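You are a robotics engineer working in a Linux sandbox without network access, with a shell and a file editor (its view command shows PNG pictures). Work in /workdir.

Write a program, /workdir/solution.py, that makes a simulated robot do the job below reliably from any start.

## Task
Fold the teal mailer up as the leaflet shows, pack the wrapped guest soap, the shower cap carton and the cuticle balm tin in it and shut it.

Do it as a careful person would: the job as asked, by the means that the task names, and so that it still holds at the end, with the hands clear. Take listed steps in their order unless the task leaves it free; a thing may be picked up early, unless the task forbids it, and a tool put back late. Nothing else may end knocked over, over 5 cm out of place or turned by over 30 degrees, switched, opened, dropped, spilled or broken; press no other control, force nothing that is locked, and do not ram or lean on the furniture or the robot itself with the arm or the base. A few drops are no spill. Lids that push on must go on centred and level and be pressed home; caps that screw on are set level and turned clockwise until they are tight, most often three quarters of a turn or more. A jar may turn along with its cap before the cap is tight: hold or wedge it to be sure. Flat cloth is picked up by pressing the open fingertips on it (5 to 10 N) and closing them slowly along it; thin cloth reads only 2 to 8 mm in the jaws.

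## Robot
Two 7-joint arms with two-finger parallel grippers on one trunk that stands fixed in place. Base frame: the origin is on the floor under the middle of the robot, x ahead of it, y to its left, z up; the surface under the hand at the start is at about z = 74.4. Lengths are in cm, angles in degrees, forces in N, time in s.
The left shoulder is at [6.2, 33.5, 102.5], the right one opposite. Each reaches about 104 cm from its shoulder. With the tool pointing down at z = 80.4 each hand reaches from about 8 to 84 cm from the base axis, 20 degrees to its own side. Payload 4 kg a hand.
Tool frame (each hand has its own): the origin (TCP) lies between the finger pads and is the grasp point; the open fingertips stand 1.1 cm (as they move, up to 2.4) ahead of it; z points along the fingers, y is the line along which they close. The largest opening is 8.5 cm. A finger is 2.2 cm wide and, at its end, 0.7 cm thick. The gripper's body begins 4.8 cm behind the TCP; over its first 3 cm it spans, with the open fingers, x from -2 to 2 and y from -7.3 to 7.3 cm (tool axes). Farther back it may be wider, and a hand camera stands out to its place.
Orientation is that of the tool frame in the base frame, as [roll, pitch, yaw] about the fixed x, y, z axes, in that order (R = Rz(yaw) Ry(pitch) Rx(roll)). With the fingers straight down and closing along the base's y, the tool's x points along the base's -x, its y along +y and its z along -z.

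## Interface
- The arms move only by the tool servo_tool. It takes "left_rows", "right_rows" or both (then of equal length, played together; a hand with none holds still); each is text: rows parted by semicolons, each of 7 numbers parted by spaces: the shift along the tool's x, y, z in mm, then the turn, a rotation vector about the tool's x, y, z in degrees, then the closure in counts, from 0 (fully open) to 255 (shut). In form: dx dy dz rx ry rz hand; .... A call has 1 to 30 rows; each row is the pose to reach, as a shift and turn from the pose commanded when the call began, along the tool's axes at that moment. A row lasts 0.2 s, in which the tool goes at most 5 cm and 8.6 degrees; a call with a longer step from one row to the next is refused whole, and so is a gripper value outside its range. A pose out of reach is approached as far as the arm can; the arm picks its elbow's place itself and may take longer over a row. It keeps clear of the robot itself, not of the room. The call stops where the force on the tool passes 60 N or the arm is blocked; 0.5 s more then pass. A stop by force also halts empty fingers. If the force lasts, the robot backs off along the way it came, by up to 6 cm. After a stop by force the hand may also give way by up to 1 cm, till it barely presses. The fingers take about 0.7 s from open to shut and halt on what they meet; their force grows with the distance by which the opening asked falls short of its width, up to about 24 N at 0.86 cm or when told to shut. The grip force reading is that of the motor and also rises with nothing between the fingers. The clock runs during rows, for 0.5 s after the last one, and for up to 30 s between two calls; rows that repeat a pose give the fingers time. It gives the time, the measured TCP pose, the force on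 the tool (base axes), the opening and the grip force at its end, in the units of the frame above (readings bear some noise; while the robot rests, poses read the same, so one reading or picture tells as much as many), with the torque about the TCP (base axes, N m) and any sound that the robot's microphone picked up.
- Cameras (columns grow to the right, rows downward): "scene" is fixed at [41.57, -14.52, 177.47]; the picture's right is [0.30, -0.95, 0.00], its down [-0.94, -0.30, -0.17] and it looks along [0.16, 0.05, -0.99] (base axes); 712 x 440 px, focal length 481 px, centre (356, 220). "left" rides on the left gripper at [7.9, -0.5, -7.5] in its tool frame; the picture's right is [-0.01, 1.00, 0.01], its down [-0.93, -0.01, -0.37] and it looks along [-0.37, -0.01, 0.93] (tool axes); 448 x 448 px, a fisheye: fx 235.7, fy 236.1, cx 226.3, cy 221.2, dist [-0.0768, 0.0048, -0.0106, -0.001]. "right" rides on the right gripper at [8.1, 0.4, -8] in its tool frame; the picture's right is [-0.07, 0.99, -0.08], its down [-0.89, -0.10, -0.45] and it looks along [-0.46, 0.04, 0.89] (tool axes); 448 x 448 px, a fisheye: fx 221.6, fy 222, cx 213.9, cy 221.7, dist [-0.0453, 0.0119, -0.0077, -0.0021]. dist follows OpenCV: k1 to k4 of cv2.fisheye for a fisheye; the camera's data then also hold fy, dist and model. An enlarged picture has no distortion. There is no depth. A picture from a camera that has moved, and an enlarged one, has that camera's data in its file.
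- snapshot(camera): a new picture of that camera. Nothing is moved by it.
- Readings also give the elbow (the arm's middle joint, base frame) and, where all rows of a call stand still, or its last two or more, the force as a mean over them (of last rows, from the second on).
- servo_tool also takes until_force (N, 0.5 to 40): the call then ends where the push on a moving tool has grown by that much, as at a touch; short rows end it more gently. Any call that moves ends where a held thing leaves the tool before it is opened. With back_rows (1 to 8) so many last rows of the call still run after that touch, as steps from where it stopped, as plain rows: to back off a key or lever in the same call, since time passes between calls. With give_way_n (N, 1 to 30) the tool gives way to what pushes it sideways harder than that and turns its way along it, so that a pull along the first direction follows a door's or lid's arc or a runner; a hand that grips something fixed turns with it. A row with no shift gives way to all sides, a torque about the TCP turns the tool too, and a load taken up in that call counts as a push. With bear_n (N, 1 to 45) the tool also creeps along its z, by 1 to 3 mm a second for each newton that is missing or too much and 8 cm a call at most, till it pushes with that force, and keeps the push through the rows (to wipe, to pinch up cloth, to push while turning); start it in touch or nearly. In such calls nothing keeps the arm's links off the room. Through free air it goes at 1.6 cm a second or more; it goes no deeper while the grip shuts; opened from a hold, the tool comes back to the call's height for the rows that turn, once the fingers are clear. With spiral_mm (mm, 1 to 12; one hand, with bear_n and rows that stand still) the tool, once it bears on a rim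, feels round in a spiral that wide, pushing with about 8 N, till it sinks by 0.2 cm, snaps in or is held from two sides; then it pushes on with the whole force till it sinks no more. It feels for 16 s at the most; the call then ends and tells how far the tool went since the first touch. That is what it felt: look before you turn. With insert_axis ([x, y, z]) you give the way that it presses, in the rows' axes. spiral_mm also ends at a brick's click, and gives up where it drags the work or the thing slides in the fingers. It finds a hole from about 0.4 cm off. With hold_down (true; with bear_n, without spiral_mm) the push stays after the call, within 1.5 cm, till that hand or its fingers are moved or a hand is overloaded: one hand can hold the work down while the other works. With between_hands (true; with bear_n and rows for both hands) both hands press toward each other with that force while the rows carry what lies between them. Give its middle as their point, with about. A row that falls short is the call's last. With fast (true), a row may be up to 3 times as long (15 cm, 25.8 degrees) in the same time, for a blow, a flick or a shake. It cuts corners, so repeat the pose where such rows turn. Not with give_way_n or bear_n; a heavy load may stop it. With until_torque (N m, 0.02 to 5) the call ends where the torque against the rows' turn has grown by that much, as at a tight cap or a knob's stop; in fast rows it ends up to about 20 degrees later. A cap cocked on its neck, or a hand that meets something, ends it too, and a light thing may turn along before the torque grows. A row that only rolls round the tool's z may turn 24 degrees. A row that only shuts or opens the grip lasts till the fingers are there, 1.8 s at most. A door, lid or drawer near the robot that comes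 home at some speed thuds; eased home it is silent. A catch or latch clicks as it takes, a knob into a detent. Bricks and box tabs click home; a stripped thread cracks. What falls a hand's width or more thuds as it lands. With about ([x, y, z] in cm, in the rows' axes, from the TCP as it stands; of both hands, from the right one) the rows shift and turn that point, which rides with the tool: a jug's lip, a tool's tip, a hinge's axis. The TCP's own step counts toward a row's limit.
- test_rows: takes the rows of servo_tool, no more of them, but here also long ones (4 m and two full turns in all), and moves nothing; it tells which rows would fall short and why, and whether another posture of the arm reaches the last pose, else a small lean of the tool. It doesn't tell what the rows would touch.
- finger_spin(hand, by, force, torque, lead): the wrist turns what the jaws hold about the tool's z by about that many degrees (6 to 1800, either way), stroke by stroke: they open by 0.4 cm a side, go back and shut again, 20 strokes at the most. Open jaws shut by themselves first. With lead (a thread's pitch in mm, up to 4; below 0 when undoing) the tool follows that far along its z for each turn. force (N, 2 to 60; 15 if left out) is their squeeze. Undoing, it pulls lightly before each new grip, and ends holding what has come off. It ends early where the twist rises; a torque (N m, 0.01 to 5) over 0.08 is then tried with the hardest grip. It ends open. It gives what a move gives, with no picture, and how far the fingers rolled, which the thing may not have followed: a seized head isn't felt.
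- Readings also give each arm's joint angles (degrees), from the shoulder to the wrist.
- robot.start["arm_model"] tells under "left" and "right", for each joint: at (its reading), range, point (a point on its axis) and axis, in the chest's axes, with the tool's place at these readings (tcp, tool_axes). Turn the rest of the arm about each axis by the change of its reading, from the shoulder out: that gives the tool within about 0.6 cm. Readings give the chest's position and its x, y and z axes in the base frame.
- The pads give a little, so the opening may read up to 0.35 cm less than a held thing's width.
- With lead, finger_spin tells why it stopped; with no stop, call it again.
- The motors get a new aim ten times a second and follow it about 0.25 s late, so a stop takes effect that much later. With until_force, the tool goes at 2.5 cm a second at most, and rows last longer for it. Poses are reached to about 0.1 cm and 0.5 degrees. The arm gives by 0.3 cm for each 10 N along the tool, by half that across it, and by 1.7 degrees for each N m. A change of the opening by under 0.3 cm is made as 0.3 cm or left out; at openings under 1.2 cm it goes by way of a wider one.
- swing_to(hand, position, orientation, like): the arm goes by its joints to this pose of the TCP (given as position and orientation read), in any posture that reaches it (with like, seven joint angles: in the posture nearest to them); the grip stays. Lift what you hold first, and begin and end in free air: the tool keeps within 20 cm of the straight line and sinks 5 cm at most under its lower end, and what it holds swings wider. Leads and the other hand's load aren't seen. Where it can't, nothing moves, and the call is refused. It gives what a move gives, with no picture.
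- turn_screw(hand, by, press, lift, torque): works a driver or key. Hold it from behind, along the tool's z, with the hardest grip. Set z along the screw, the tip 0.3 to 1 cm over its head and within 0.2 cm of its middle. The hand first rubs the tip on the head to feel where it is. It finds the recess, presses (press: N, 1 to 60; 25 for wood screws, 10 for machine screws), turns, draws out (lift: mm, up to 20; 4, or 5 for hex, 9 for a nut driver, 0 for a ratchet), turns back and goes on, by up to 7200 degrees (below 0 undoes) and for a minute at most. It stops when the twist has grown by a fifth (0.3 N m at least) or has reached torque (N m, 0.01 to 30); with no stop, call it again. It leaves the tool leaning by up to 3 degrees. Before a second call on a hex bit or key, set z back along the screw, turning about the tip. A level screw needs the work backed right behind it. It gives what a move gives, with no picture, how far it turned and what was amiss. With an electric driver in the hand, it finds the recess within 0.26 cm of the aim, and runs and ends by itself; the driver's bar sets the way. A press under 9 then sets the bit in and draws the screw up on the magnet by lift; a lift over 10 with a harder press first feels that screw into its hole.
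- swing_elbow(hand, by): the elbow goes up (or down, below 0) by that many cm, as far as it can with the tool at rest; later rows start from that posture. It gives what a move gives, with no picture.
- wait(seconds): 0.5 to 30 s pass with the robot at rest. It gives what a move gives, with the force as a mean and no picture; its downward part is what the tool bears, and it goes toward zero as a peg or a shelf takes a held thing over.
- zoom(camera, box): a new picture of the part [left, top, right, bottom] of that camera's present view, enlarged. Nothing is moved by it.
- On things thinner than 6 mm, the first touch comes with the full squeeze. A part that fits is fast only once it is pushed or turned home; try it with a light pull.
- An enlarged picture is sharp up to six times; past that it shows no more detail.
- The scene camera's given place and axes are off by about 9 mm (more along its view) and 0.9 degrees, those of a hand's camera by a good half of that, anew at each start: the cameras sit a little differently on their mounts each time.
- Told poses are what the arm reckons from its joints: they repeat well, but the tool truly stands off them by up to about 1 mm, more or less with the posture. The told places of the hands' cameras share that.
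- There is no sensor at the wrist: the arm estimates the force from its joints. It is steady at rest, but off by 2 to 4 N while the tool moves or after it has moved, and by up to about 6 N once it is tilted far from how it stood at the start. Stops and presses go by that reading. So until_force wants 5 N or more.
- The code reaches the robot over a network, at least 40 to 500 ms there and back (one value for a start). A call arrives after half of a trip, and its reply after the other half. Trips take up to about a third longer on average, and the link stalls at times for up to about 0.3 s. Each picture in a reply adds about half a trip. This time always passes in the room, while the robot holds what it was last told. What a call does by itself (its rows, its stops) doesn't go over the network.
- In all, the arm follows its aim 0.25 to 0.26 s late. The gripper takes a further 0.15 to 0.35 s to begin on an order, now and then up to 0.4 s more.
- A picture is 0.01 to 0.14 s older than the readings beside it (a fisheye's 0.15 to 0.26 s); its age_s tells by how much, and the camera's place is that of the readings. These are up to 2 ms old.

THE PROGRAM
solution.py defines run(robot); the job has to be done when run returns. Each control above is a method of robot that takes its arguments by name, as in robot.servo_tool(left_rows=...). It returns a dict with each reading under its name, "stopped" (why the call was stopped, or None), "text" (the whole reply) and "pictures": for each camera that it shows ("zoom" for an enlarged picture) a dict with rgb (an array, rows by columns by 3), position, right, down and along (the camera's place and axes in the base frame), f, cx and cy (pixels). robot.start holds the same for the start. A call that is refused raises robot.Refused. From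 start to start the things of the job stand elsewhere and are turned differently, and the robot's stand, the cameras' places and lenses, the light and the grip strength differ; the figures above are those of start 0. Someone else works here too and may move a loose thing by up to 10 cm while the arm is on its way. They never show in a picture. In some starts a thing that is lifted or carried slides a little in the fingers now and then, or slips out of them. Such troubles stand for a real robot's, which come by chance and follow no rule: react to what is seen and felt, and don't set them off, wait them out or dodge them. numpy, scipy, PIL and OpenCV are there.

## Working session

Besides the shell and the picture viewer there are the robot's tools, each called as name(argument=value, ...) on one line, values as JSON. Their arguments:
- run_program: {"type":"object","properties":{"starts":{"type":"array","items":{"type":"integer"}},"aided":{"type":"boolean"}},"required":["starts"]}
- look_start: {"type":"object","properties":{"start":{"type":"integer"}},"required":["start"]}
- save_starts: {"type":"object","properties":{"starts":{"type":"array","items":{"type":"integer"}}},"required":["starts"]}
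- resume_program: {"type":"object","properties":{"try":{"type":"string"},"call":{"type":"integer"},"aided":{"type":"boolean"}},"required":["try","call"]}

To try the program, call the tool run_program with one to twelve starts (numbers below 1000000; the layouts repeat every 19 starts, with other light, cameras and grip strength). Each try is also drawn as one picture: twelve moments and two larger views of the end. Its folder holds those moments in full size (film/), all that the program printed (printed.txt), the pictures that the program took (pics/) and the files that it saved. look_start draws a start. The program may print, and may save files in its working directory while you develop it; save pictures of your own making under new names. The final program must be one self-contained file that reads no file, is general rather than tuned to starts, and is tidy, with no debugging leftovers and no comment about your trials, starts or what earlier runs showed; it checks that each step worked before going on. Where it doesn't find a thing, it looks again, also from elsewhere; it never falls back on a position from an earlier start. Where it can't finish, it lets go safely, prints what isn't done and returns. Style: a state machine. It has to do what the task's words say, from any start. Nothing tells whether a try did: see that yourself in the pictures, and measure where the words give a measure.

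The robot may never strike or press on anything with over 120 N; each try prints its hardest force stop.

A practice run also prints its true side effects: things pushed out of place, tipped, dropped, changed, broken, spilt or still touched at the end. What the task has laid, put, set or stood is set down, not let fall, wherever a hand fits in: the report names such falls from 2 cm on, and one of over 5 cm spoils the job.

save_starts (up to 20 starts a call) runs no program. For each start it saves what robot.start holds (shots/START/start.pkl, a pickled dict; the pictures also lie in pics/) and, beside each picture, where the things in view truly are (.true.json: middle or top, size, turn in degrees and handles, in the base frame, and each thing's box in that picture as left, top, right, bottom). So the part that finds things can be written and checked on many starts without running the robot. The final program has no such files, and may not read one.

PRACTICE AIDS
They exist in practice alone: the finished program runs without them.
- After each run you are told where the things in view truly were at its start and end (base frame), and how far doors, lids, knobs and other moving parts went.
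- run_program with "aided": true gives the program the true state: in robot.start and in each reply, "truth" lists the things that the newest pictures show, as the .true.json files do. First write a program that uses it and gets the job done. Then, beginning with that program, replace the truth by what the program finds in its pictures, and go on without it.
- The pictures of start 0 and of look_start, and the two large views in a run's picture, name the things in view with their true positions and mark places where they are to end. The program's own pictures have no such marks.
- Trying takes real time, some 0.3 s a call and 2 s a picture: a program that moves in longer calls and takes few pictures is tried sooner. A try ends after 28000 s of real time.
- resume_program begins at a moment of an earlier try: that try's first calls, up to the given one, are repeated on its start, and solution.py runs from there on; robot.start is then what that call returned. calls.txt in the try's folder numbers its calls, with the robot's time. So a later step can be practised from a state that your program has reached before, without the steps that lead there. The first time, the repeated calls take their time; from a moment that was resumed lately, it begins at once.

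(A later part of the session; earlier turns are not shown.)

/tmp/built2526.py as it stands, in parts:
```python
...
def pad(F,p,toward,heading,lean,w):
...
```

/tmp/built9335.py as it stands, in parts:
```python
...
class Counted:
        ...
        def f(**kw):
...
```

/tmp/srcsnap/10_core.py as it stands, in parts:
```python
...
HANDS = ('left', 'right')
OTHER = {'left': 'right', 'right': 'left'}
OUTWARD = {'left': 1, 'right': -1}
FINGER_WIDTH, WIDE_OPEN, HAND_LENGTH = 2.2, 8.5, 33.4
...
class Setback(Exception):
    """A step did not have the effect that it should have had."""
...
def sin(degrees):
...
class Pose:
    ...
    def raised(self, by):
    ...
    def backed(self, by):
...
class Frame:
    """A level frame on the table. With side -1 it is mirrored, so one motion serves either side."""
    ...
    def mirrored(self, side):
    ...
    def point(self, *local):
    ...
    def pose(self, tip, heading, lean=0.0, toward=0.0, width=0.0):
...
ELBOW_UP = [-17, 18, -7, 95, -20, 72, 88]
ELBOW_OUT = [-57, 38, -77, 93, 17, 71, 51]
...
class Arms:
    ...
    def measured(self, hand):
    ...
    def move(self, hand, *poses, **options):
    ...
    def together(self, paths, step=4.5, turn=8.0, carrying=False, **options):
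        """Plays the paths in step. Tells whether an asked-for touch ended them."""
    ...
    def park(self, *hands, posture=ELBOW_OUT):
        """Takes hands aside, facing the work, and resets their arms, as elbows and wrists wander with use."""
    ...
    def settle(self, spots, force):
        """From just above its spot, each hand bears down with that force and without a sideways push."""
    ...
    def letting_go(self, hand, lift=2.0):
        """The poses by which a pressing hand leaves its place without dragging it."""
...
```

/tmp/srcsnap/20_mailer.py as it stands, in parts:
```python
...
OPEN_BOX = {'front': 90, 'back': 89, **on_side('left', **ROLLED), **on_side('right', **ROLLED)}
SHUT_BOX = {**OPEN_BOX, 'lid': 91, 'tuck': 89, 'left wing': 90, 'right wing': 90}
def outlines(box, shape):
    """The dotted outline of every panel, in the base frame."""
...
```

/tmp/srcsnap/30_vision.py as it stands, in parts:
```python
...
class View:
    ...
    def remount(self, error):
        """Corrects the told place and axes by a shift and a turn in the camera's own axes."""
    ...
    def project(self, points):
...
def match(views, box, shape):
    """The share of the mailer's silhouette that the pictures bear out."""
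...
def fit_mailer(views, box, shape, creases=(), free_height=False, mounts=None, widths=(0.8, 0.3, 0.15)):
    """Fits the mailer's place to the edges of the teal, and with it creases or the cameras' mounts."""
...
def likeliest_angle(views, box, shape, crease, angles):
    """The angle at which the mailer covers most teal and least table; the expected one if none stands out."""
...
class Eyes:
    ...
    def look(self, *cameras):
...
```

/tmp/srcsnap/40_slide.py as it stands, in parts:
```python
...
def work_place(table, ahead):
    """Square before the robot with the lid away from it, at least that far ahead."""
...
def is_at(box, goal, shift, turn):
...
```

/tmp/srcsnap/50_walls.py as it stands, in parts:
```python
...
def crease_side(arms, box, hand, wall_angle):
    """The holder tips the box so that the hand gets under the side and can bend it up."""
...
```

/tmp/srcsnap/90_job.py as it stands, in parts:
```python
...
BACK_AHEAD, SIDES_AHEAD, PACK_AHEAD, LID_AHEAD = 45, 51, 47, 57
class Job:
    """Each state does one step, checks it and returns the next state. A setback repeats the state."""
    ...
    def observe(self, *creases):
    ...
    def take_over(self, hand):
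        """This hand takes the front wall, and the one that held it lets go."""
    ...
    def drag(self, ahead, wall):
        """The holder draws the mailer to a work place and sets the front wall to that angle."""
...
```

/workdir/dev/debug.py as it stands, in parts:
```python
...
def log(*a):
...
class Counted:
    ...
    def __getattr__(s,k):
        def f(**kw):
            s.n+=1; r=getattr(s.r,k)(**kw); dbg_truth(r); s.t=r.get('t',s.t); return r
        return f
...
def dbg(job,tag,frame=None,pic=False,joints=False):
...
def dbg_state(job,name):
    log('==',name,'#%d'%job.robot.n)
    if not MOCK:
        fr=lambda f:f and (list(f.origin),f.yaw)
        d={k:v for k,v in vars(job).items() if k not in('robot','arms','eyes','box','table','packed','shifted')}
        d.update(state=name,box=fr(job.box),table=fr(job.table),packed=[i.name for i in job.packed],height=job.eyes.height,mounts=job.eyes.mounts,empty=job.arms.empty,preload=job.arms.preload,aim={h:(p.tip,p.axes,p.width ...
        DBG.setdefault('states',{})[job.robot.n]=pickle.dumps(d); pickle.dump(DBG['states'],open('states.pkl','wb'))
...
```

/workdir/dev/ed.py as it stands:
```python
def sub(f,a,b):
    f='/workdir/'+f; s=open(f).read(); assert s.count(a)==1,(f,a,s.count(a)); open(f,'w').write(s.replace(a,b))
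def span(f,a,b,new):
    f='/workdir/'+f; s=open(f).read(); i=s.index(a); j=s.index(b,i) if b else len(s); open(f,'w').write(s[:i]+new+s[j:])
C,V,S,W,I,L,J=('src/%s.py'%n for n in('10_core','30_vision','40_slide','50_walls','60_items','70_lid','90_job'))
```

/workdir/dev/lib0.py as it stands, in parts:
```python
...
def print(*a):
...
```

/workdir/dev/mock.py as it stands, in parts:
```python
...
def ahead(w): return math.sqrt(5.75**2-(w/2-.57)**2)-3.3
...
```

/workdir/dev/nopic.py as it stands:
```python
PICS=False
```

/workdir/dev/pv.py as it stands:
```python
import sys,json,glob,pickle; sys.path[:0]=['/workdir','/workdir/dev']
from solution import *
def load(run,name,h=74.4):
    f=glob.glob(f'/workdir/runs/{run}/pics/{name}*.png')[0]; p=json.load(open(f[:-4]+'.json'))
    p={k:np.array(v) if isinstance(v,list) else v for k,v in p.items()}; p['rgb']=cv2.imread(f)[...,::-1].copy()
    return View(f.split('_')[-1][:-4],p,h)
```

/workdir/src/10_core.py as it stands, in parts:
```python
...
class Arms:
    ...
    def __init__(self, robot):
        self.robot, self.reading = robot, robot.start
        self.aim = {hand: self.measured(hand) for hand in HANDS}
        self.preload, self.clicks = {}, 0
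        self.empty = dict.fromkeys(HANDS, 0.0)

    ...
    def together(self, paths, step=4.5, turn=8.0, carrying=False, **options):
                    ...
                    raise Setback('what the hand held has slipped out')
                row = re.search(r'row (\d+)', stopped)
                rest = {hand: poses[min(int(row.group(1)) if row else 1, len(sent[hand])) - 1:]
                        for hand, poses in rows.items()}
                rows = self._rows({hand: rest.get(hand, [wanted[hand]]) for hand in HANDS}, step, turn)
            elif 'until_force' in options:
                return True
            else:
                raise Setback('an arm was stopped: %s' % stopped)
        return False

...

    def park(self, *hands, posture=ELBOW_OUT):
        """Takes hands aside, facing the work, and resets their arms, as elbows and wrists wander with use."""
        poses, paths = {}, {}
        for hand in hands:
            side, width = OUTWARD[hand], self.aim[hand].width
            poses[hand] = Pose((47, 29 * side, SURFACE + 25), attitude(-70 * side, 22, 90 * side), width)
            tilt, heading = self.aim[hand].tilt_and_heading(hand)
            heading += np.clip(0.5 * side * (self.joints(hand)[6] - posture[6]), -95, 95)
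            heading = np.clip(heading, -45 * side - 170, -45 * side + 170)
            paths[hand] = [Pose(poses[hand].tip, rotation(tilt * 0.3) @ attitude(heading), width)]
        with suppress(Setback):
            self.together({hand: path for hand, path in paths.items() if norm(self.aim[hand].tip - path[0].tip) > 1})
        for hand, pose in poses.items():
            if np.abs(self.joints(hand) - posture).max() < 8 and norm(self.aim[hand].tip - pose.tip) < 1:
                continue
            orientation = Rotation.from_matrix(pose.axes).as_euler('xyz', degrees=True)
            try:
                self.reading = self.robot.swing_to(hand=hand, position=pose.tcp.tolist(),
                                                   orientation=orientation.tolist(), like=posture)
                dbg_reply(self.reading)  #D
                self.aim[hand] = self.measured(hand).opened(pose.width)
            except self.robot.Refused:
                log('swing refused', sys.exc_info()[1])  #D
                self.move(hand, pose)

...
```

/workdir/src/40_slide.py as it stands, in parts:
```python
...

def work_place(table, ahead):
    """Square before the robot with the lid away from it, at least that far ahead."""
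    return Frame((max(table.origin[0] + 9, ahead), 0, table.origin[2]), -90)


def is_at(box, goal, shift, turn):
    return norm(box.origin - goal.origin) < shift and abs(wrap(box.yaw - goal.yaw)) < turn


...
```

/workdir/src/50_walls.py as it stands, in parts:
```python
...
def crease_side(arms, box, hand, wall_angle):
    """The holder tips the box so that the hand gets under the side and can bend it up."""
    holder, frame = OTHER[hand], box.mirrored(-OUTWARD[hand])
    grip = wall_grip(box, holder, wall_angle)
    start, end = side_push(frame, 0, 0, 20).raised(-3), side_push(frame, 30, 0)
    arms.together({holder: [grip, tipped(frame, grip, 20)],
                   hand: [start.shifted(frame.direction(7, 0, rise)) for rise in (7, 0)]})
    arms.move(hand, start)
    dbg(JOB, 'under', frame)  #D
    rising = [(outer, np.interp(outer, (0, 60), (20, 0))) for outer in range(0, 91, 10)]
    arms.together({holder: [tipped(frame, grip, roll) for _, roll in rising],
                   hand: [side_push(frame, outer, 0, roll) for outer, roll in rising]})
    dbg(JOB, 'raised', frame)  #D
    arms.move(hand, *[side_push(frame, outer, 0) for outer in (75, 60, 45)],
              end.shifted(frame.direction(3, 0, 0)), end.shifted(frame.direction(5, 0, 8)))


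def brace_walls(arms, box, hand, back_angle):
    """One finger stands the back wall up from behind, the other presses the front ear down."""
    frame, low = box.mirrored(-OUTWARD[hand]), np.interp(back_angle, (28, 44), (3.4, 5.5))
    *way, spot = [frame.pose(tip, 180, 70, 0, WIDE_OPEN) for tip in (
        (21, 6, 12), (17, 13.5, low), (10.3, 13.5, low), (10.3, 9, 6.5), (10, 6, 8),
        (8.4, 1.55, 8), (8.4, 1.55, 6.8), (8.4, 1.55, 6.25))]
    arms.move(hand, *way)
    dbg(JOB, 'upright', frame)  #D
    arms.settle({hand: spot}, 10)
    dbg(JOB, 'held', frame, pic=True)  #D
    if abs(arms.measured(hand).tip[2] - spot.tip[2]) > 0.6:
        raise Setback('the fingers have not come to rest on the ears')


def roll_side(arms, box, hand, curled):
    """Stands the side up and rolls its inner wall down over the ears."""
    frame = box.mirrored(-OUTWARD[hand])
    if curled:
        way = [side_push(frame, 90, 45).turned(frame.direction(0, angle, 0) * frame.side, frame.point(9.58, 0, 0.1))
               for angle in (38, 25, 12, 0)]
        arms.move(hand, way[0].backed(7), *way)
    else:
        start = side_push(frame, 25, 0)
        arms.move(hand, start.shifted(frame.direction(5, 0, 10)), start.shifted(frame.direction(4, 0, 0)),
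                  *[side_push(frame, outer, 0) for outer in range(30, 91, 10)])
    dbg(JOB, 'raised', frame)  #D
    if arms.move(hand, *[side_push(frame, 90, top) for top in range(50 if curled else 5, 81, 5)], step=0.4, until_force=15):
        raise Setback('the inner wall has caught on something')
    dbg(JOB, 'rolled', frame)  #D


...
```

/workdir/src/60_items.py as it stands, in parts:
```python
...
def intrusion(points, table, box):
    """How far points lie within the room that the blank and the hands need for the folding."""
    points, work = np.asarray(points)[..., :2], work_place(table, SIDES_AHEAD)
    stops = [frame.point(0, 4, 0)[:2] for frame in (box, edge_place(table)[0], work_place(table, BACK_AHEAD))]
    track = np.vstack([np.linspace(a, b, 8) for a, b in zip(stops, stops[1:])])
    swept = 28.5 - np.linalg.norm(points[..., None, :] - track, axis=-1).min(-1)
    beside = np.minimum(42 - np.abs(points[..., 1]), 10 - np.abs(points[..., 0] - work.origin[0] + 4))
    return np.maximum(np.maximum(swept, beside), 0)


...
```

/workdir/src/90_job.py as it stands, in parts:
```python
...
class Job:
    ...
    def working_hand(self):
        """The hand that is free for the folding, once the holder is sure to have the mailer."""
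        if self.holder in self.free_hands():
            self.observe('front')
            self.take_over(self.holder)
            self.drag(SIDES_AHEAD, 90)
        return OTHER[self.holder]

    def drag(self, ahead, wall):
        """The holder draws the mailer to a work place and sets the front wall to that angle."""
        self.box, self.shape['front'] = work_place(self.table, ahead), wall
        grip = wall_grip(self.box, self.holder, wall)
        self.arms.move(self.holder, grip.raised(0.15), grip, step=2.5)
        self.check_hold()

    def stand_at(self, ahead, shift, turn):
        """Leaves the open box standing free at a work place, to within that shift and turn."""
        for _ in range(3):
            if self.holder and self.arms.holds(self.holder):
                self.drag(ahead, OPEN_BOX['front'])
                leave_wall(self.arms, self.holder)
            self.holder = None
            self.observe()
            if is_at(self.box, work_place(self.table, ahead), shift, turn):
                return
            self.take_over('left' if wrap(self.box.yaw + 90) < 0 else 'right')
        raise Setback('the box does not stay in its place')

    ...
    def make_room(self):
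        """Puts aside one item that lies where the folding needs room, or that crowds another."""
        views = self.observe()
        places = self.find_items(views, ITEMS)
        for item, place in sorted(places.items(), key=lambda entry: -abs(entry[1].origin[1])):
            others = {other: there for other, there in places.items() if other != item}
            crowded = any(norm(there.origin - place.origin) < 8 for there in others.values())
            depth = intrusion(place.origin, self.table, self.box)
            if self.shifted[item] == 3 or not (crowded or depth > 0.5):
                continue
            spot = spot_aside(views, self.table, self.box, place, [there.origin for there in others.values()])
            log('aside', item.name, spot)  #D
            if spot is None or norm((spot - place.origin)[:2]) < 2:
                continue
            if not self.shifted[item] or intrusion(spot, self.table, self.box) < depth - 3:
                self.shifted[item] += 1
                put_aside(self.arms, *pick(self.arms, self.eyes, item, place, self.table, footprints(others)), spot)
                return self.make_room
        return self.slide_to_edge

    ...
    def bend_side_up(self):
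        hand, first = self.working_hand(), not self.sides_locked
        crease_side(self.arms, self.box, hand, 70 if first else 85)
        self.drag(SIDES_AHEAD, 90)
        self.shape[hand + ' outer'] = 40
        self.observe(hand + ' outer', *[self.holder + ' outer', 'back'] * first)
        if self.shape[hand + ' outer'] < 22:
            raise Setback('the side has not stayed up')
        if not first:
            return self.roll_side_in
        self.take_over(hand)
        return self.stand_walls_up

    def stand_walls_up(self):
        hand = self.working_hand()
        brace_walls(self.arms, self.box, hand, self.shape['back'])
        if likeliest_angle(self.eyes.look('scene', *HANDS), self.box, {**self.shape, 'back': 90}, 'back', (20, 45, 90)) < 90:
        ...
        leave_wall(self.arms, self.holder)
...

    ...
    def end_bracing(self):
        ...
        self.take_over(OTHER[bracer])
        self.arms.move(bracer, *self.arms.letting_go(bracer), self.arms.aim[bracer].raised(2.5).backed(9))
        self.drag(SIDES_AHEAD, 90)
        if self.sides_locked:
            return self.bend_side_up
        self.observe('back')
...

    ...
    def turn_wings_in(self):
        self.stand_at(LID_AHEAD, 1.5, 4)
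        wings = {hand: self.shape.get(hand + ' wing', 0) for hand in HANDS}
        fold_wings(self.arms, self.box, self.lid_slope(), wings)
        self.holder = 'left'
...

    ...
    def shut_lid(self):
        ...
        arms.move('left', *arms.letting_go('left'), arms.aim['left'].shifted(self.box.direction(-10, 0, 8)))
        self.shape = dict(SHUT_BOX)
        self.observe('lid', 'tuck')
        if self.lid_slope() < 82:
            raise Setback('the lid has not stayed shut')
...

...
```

```bash
cd /workdir && cat >> dev/pv.py <<'E'
def at_state(run,state,which=0,skip=0):
    """job state dict and the views of the first look after it"""
    S=pickle.load(open(f'/workdir/runs/{run}/states.pkl','rb')); n,d=[(n,d) for n,d in ((n,pickle.loads(b)) for n,b in S.items()) if d['state']==state][which]
    calls=[l.split() for l in open(f'/workdir/runs/{run}/calls.txt')]; snaps=[int(c[0]) for c in calls if c[0].isdigit() and c[3]=='snapshot']
    pics=sorted(f.split('/')[-1][:-4] for f in glob.glob(f'/workdir/runs/{run}/pics/*.png') if 'zoom' not in f and '/000_' not in f)
    assert len(pics)==len(snaps),(len(pics),len(snaps))
    starts=[i for i,s in enumerate(snaps) if s>n and snaps[i-1]!=s-1]; i=starts[skip]; names=[pics[i]]
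    while i+1<len(snaps) and snaps[i+1]==snaps[i]+1: i+=1; names.append(pics[i])
    views=[load(run,x,d['height']) for x in names]; [v.remount(d['mounts'][v.camera]) for v in views]
    return d,views,names
E
cat > /tmp/t.py <<'E'
import sys; sys.path.insert(0,'/workdir/dev')
from pv import *
import os
for run in sorted(os.path.basename(os.path.dirname(f)) for f in glob.glob('/workdir/runs/04[2-8]*/states.pkl')):
    try: d,views,names=at_state(run,'turn_wings_in',0,1)
    except Exception as e: continue
    box=work_place(Frame(*d['table']),LID_AHEAD); shape=dict(OPEN_BOX)
    for c in('left wing','right wing'): shape[c]=likeliest_angle(views,box,shape,c,range(0,121,10))
    a=[shape[c] for c in('left wing','right wing')]
    cr=('left wing','right wing','lid'); box,shape=fit_mailer(views,box,shape,cr)
    print(run,names[0],a,[round(shape[c]) for c in cr],round(match(views,box,shape),2))
E
python3 /tmp/t.py; for r in runs/04[258]_*; do grep -E "^fit.* lid=" $r/log.txt 2>/dev/null | sed -E 's/.*match/match/; s/ (lbe|lfe|liw|low|lwt|rbe|rfe|riw|row|rwt)=[0-9]+//g'; done
```

```text
042_start2 545_scene [10, 0] [4, 0, 2] 0.99
042_start3 394_scene [0, 0] [7, 2, -1] 0.76
045_start0 447_scene [0, 0] [6, 3, 4] 0.97
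045_start10 409_scene [10, 0] [10, 1, 3] 0.9
045_start4 398_scene [0, 0] [1, 23, -6] 0.93
045_start5 434_scene [0, 0] [3, 1, 3] 0.95
045_start8 431_scene [10, 0] [9, 1, 3] 0.92
048_start1 475_scene [0, 0] [3, 3, 3] 0.99
048_start12 411_scene [80, 0] [81, 4, -1] 0.93
048_start6 421_scene [0, 0] [2, 2, 2] 1.0
048_start7 401_scene [0, 0] [4, 4, 2] 1.0
048_start9 442_scene [0, 0] [1, 1, 3] 0.98
match 0.84 lid=89 tuck=90 |M[-0.1 0.2 0.1] -0.2 bw=91 fw=89 llw=89 l=89 rlw=88 tf=90
match 0.76 lid=90 tuck=90 |M[ 0.2 -0.3 0.1] -1.1 bw=91 fw=89 llw=89 l=91 rlw=88
match 0.72 lid=90 tuck=90 |M[-0. -0.4 0.2] -0.3 fw=89 llw=89 l=89 rlw=89 tf=90
match 0.80 lid=90 tuck=90 |M[ 0.2 -0.3 0.2] -0.7 bw=91 fw=89 llw=88 l=89 rlw=89 tf=91
match 0.84 lid=90 tuck=90 |M[-0.1 -0.4 0.1] -0.2 bw=91 fw=89 llw=89 l=90 rlw=88 tf=90
match 0.90 lid=90 tuck=90 |M[ 0.2 -0.3 0.2] -0.1 bw=91 fw=89 llw=88 l=90 rlw=89 tf=90
match 0.70 lid=90 tuck=90 |M[ 0.3 -0.3 0.2] -0.4 bw=91 fw=89 llw=88 l=89 rlw=89 tf=90
match 0.92 lid=90 tuck=90 |M[-0.1 -0.3 0.2] -0.6 bw=91 fw=89 llw=89 l=89 rlw=88 tf=90
match 1.00 lid=90 tuck=90 |M[ 0.1 -0. 0.1] -0.4 bw=91 fw=89 llw=89 l=89 rlw=88 tf=91
match 0.90 lid=90 tuck=90 |M[ 0.1 -0.3 0.2] 0.1 fw=89 llw=88 l=89 rlw=89 tf=91
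match 0.90 lid=90 tuck=90 |M[ 0. -0.1 0.1] -0.0 bw=91 fw=89 llw=88 l=89 rlw=89 tf=91
```

```bash
cd /workdir/dev && python3 - <<'E'
from ed import *
span(S,"def work_place","def is_at",'''def work_place(table, ahead, across=0):
    """Square before the robot with the lid away from it, at least that far ahead."""
    edge = table.origin[0] - across * sin(table.yaw)
    return Frame((max(edge + 9, ahead), across, table.origin[2]), -90)


''')
sub(J,'''            self.take_over(self.holder)
            self.drag(SIDES_AHEAD, 90)
''','''            self.take_over(self.holder)
            self.offer_side(OTHER[self.holder])
''')
sub(J,"def drag(self, ahead, wall):","def drag(self, ahead, wall, across=0):")
sub(J,"= work_place(self.table, ahead), wall","= work_place(self.table, ahead, across), wall")
sub(J,'''    def stand_at(''','''    def offer_side(self, hand):
        """Draws the mailer away from the hand that is to work on its side, so that its elbow stays in."""
        self.drag(SIDES_AHEAD, 90, -8 * OUTWARD[hand])

    def stand_at(''')
sub(J,'''            self.observe()
            if is_at(self.box, work_place(self.table, ahead), shift, turn):
                return
''','''            views = self.observe()
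            if is_at(self.box, work_place(self.table, ahead), shift, turn):
                return views
''')
sub(J,'''        self.drag(SIDES_AHEAD, 90)
        fold_ears''','''        self.offer_side(hand)
        fold_ears''')
sub(J,'''        crease_side(self.arms, self.box, hand, 70 if first else 85)
        self.drag(SIDES_AHEAD, 90)
''','''        self.arms.park(hand, posture=ELBOW_UP)
        crease_side(self.arms, self.box, hand, 70 if first else 85)
        self.offer_side(hand)
''')
sub(J,'''        brace_walls(self.arms''','''        self.offer_side(self.holder)
        self.arms.park(hand, posture=ELBOW_UP)
        brace_walls(self.arms''')
sub(J,'''        self.arms.move(bracer, *self.arms.letting_go(bracer), self.arms.aim[bracer].raised(2.5).backed(9))
        self.drag(SIDES_AHEAD, 90)
        if self.sides_locked:
''','''        leave_brace(self.arms, self.box, bracer)
        if self.sides_locked:
            self.offer_side(bracer)
''')
sub(J,'''        self.stand_at(LID_AHEAD, 1.5, 4)
        wings = {hand: self.shape.get(hand + ' wing', 0) for hand in HANDS}
''','''        views = self.stand_at(LID_AHEAD, 1.5, 4)
        wings = {hand: likeliest_angle(views, self.box, self.shape, hand + ' wing', range(0, 101, 25)) for hand in HANDS}
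''')
sub(W,'''def brace_walls(arms, box, hand, back_angle):''','''def bracing(box, hand, *tips):
    return [box.mirrored(-OUTWARD[hand]).pose(tip, 180, 70, 0, WIDE_OPEN) for tip in tips]


def brace_walls(arms, box, hand, back_angle):''')
span(W,"    frame, low = box.mirrored","    if abs(arms.measured(hand).tip[2] - spot",'''    low = np.interp(back_angle, (28, 44), (3.4, 5.5))
    *way, spot = bracing(box, hand, (21, 6, 12), (17, 13.5, low), (10.3, 13.5, low), (10.3, 9, 6.5), (10, 6, 8),
                         (8.4, 1.55, 8), (8.4, 1.55, 6.8), (8.4, 1.55, 6.25))
    arms.move(hand, *way)
    dbg(JOB, 'upright', box, joints=True)  #D
    arms.settle({hand: spot}, 10)
    dbg(JOB, 'held', box, pic=True)  #D
''')
sub(W,'''def roll_side(''','''def leave_brace(arms, box, hand):
    """On its way out the hand tips the lid back a little, so that the side can rise clear of the wing."""
    arms.move(hand, *arms.letting_go(hand), *bracing(box, hand, (10.5, 4, 11), (10.5, 9, 11), (10.5, 11.3, 11)), step=2.5)
    dbg(JOB, 'tipped', box)  #D
    arms.move(hand, *bracing(box, hand, (10.5, 6, 11), (19, 6, 14)))


def roll_side(''')
sub(I,"10 - np.abs(points[..., 0] - work.origin[0] + 4))","12 - np.abs(points[..., 0] - work.origin[0] + 2))")
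sub(W,"dbg(JOB, 'under', frame)","dbg(JOB, 'under', frame, joints=True)")
sub(C,'''                raise Setback('an arm was stopped: %s' % stopped)''','''                if 'something outside' in stopped:
                    self.rest = ELBOW_UP
                raise Setback('an arm was stopped: %s' % stopped)''')
sub(C,"self.preload, self.clicks = {}, 0","self.preload, self.clicks, self.rest = {}, 0, ELBOW_OUT")
sub(C,"def park(self, *hands, posture=ELBOW_OUT):","def park(self, *hands, posture=None):")
sub(C,"        poses, paths = {}, {}\n","        posture, poses, paths = posture or self.rest, {}, {}\n")
sub('dev/debug.py',"s.t=r.get('t',s.t); return r","s.t=r.get('t',s.t); DBG['wide']=max(DBG.get('wide',0),-r.get('right_elbow',[0,0])[1]); return r")
sub('dev/debug.py',"log('==',name,'#%d'%job.robot.n)","log('==',name,'#%d'%job.robot.n,'wide %.0f'%DBG.pop('wide',0))")
E
./MA "11 17 10 9" "quiet=1" nopic.py; ./MS | sed -E "s/'l:wide': [0-9.]+,? ?//; s/WARN \{\}//" | grep -E "WARN|##|SETB|shut"
```

```text
## 9.txt 2 aside 1 slides
behind  WARN {'r:wide': 61.4}
back ear  WARN {'r:wide': 58.0}
front ear  WARN {'r:wide': 62.8}
upright  WARN {'r:wide': 59.1}
raised  WARN {'r:wide': 63.6}
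side  WARN {'r:wide': 59.7}
== pack  WARN {'r:wide': 58.1}
wings taken  WARN {'r:wide': 61.6}
shut llw=88 low=91 lwt=89 l=95 rbe=89 rfe=90 riw=92 rlw=87 row=90 rwt=89 tf=83 wra[ 3.1 -0.9 1.1] 5 sho[-5.6 -0.6 1.1] -6 cut[-1.2 -1. 1.1] -1  
## 10.txt 2 aside 1 slides
behind  WARN {'r:wide': 60.1}
front ear  WARN {'r:wide': 61.2}
raised  WARN {'r:wide': 61.6}
fit  WARN {'r:wide': 59.6}
under  WARN {'r:wide': 63.9}
raised  WARN {'r:wide': 63.9}
  item wrapped [ 53. -58.] 36 score 0.39 err [ 0.  -0.1] 0  >>  WARN {'r:wide': 60.7}
  item wrapped [ 53. -58.] 36 score 0.40 err [ 0.  -0.1] -0  >>  WARN {'r:wide': 61.3}
gripped 13.9  WARN {'r:wide': 60.6}
fit  WARN {'r:wide': 60.4}
wings taken  WARN {'r:wide': 61.6}
shut llw=88 low=91 lwt=89 l=95 rbe=89 rfe=90 riw=92 rlw=88 row=90 rwt=89 tf=84 wra[2.8 0.3 1.1] -3 sho[-6.2 0.3 1.1] -6 cut[-2.1 1.4 1.1] 20  
## 11.txt 3 aside 2 slides
back over  WARN {'r:j4': 142.0}
back up  WARN {'r:j4': 142.2}
behind  WARN {'r:wide': 61.4}
back ear  WARN {'r:wide': 58.0}
front ear  WARN {'r:wide': 62.8}
upright  WARN {'r:wide': 59.1}
raised  WARN {'r:wide': 63.7}
side  WARN {'r:wide': 59.8}
== pack  WARN {'r:wide': 58.1}
wings taken  WARN {'r:wide': 61.6}
shut llw=88 low=91 lwt=89 l=95 rbe=89 rfe=90 riw=92 rlw=87 row=90 rwt=89 tf=83 wra[ 3.4 -1.5 1.1] -1 sho[-5.6 -1.5 1.1] -4 cut[-1.2 -1.6 1.1] 48  
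shut_lid: the lid has not stayed shut
SETBACK the lid has not stayed shut |M[-0.1 -0.3 0.1] 0 0 bw=86 fw=84 lbe=89 lfe=89 liw=92 llw=87 low=90 lwt=89 l=95 rbe=89 rfe=90 riw=92 rlw=87 row=90 rwt=89 tf=84
shut llw=88 low=91 lwt=89 l=95 rbe=89 rfe=89 riw=92 rlw=87 row=90 rwt=89 tf=84 wra[ 3.2 -1.9 1.1] -2 sho[-5.7 -1.9 1.1] -4 cut[-1.4 -2.1 1.1] 47  
shut_lid: the lid has not stayed shut
SETBACK the lid has not stayed shut |M[-0.1 -0.2 0.1] -0 0 bw=87 fw=84 lbe=89 lfe=89 liw=92 llw=87 low=90 lwt=89 l=95 rbe=89 rfe=89 riw=92 rlw=87 row=90 rwt=89 tf=84
shut llw=88 low=91 lwt=89 l=95 rbe=89 rfe=89 riw=92 rlw=87 row=90 rwt=89 tf=84 wra[ 3.2 -1.8 1.1] -2 sho[-5.7 -1.7 1.1] -5 cut[-1.3 -1.9 1.1] 47  
shut_lid: the lid has not stayed shut
SETBACK the lid has not stayed shut |M[-0.1 -0.2 0.1] 0 0 bw=88 fw=84 lbe=89 lfe=89 liw=92 llw=87 low=90 lwt=89 l=95 rbe=89 rfe=89 riw=92 rlw=87 row=90 rwt=89 tf=84
shut llw=88 low=91 lwt=89 l=95 rbe=89 rfe=89 riw=92 rlw=87 row=90 rwt=89 tf=84 wra[ 3.2 -1.8 1.1] -2 sho[-5.7 -1.7 1.1] -4 cut[-1.4 -1.9 1.1] 48  
shut_lid: the lid has not stayed shut
SETBACK the lid has not stayed shut |M[-0.1 -0.2 0.1] 0 0 bw=88 fw=84 lbe=89 lfe=89 liw=92 llw=87 low=90 lwt=89 l=95 rbe=89 rfe=89 riw=92 rlw=87 row=90 rwt=89 tf=84
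Not done: shutting the mailer.
## 17.txt 4 aside 1 slides
behind  WARN {'r:wide': 61.3}
back ear  WARN {'r:wide': 58.1}
front ear  WARN {'r:wide': 62.7}
raised  WARN {'r:wide': 62.2}
fit  WARN {'r:wide': 62.4}
under  WARN {'r:wide': 64.0}
raised  WARN {'r:wide': 64.0}
wings taken  WARN {'r:wide': 61.6}
shut llw=88 low=91 lwt=89 l=95 rbe=89 rfe=90 riw=92 rlw=87 row=90 rwt=89 tf=84 wra[ 4.1 -1.3 1.1] 1 sho[-5.7 -1.2 1.1] -3 cut[-0.9 -1.5 1. ] 78  
```

```bash
cd /workdir/dev && cat > f2.py <<'E'
PICS=False
_loc=Job.locate
def locate(s,views,*cr):
    if 'lid' in cr:
        for c in cr: print(c,likeliest_angle(views,s.box,s.shape,c,range(0,121,10)))
        ims=[]
        for v in views:
            im=v.picture['rgb'][...,::-1].copy()
            for p in outlines(s.box,s.shape): cv2.polylines(im,[np.int32(v.project(p))],True,(0,0,255))
            x,y=v.project(s.box.point(0,0,3)).astype(int); im=np.pad(im,((100,100),(100,100),(0,0)))[y:y+200,x:x+200]; ims.append(cv2.resize(im,None,fx=2,fy=2))
        cv2.imwrite('/workdir/dev/v.png',np.hstack(ims)); _loc(s,views,*cr); print(s.shape['lid'],s.shape['tuck'],match(views,s.box,s.shape)); raise SystemExit
    return _loc(s,views,*cr)
Job.locate=locate
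E
./M f2.py "layout=11,muc=.27,quiet=2" | tail -3; ./B nopic.py
```

```text
tuck 90
fit #435 t=529 r=94 [57.7 -0.4 73.6] -91.1 match 0.91 lid=77 tuck=88  WARN {'l:swing': 'dev5 sink4 [ 0 16 -2 94 -5 70 70]', 'r:swing': 'dev5 sink5 [ 11  19   9  90  -3  76 -13]'}
77.01797633371575 87.63908542354366 0.9063545150501672
```

View /workdir/dev/v.png

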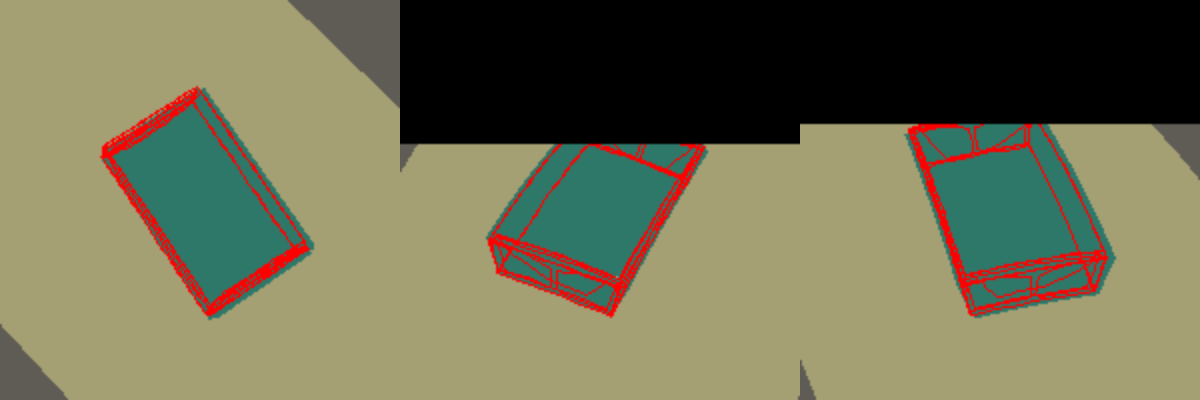

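```bash
cd /workdir/dev && python3 - <<'E'
from ed import *
sub(J,'''        self.shape = dict(SHUT_BOX)
        self.observe('lid', 'tuck')
''','''        arms.park(*HANDS, posture=ELBOW_UP)
        arms.together({hand: from_the_side(self.box, hand, (24, 3, 6)) for hand in HANDS})
        views = self.eyes.look('scene', *HANDS)
        arms.park(*HANDS, posture=ELBOW_UP)
        self.shape = dict(SHUT_BOX)
        self.locate(views, 'lid', 'tuck')
''')
s=open('/workdir/'+W).read().replace('bracing(box','from_the_side(box').replace("                         (8.4, 1.55, 8)","                               (8.4, 1.55, 8)"); open('/workdir/'+W,'w').write(s)
E
./M f2.py "layout=11,muc=.27,quiet=2" | tail -3; ./B nopic.py
```

```text
lid 90
tuck 90
84.10871547859362 84.60844591478669 0.8325
```

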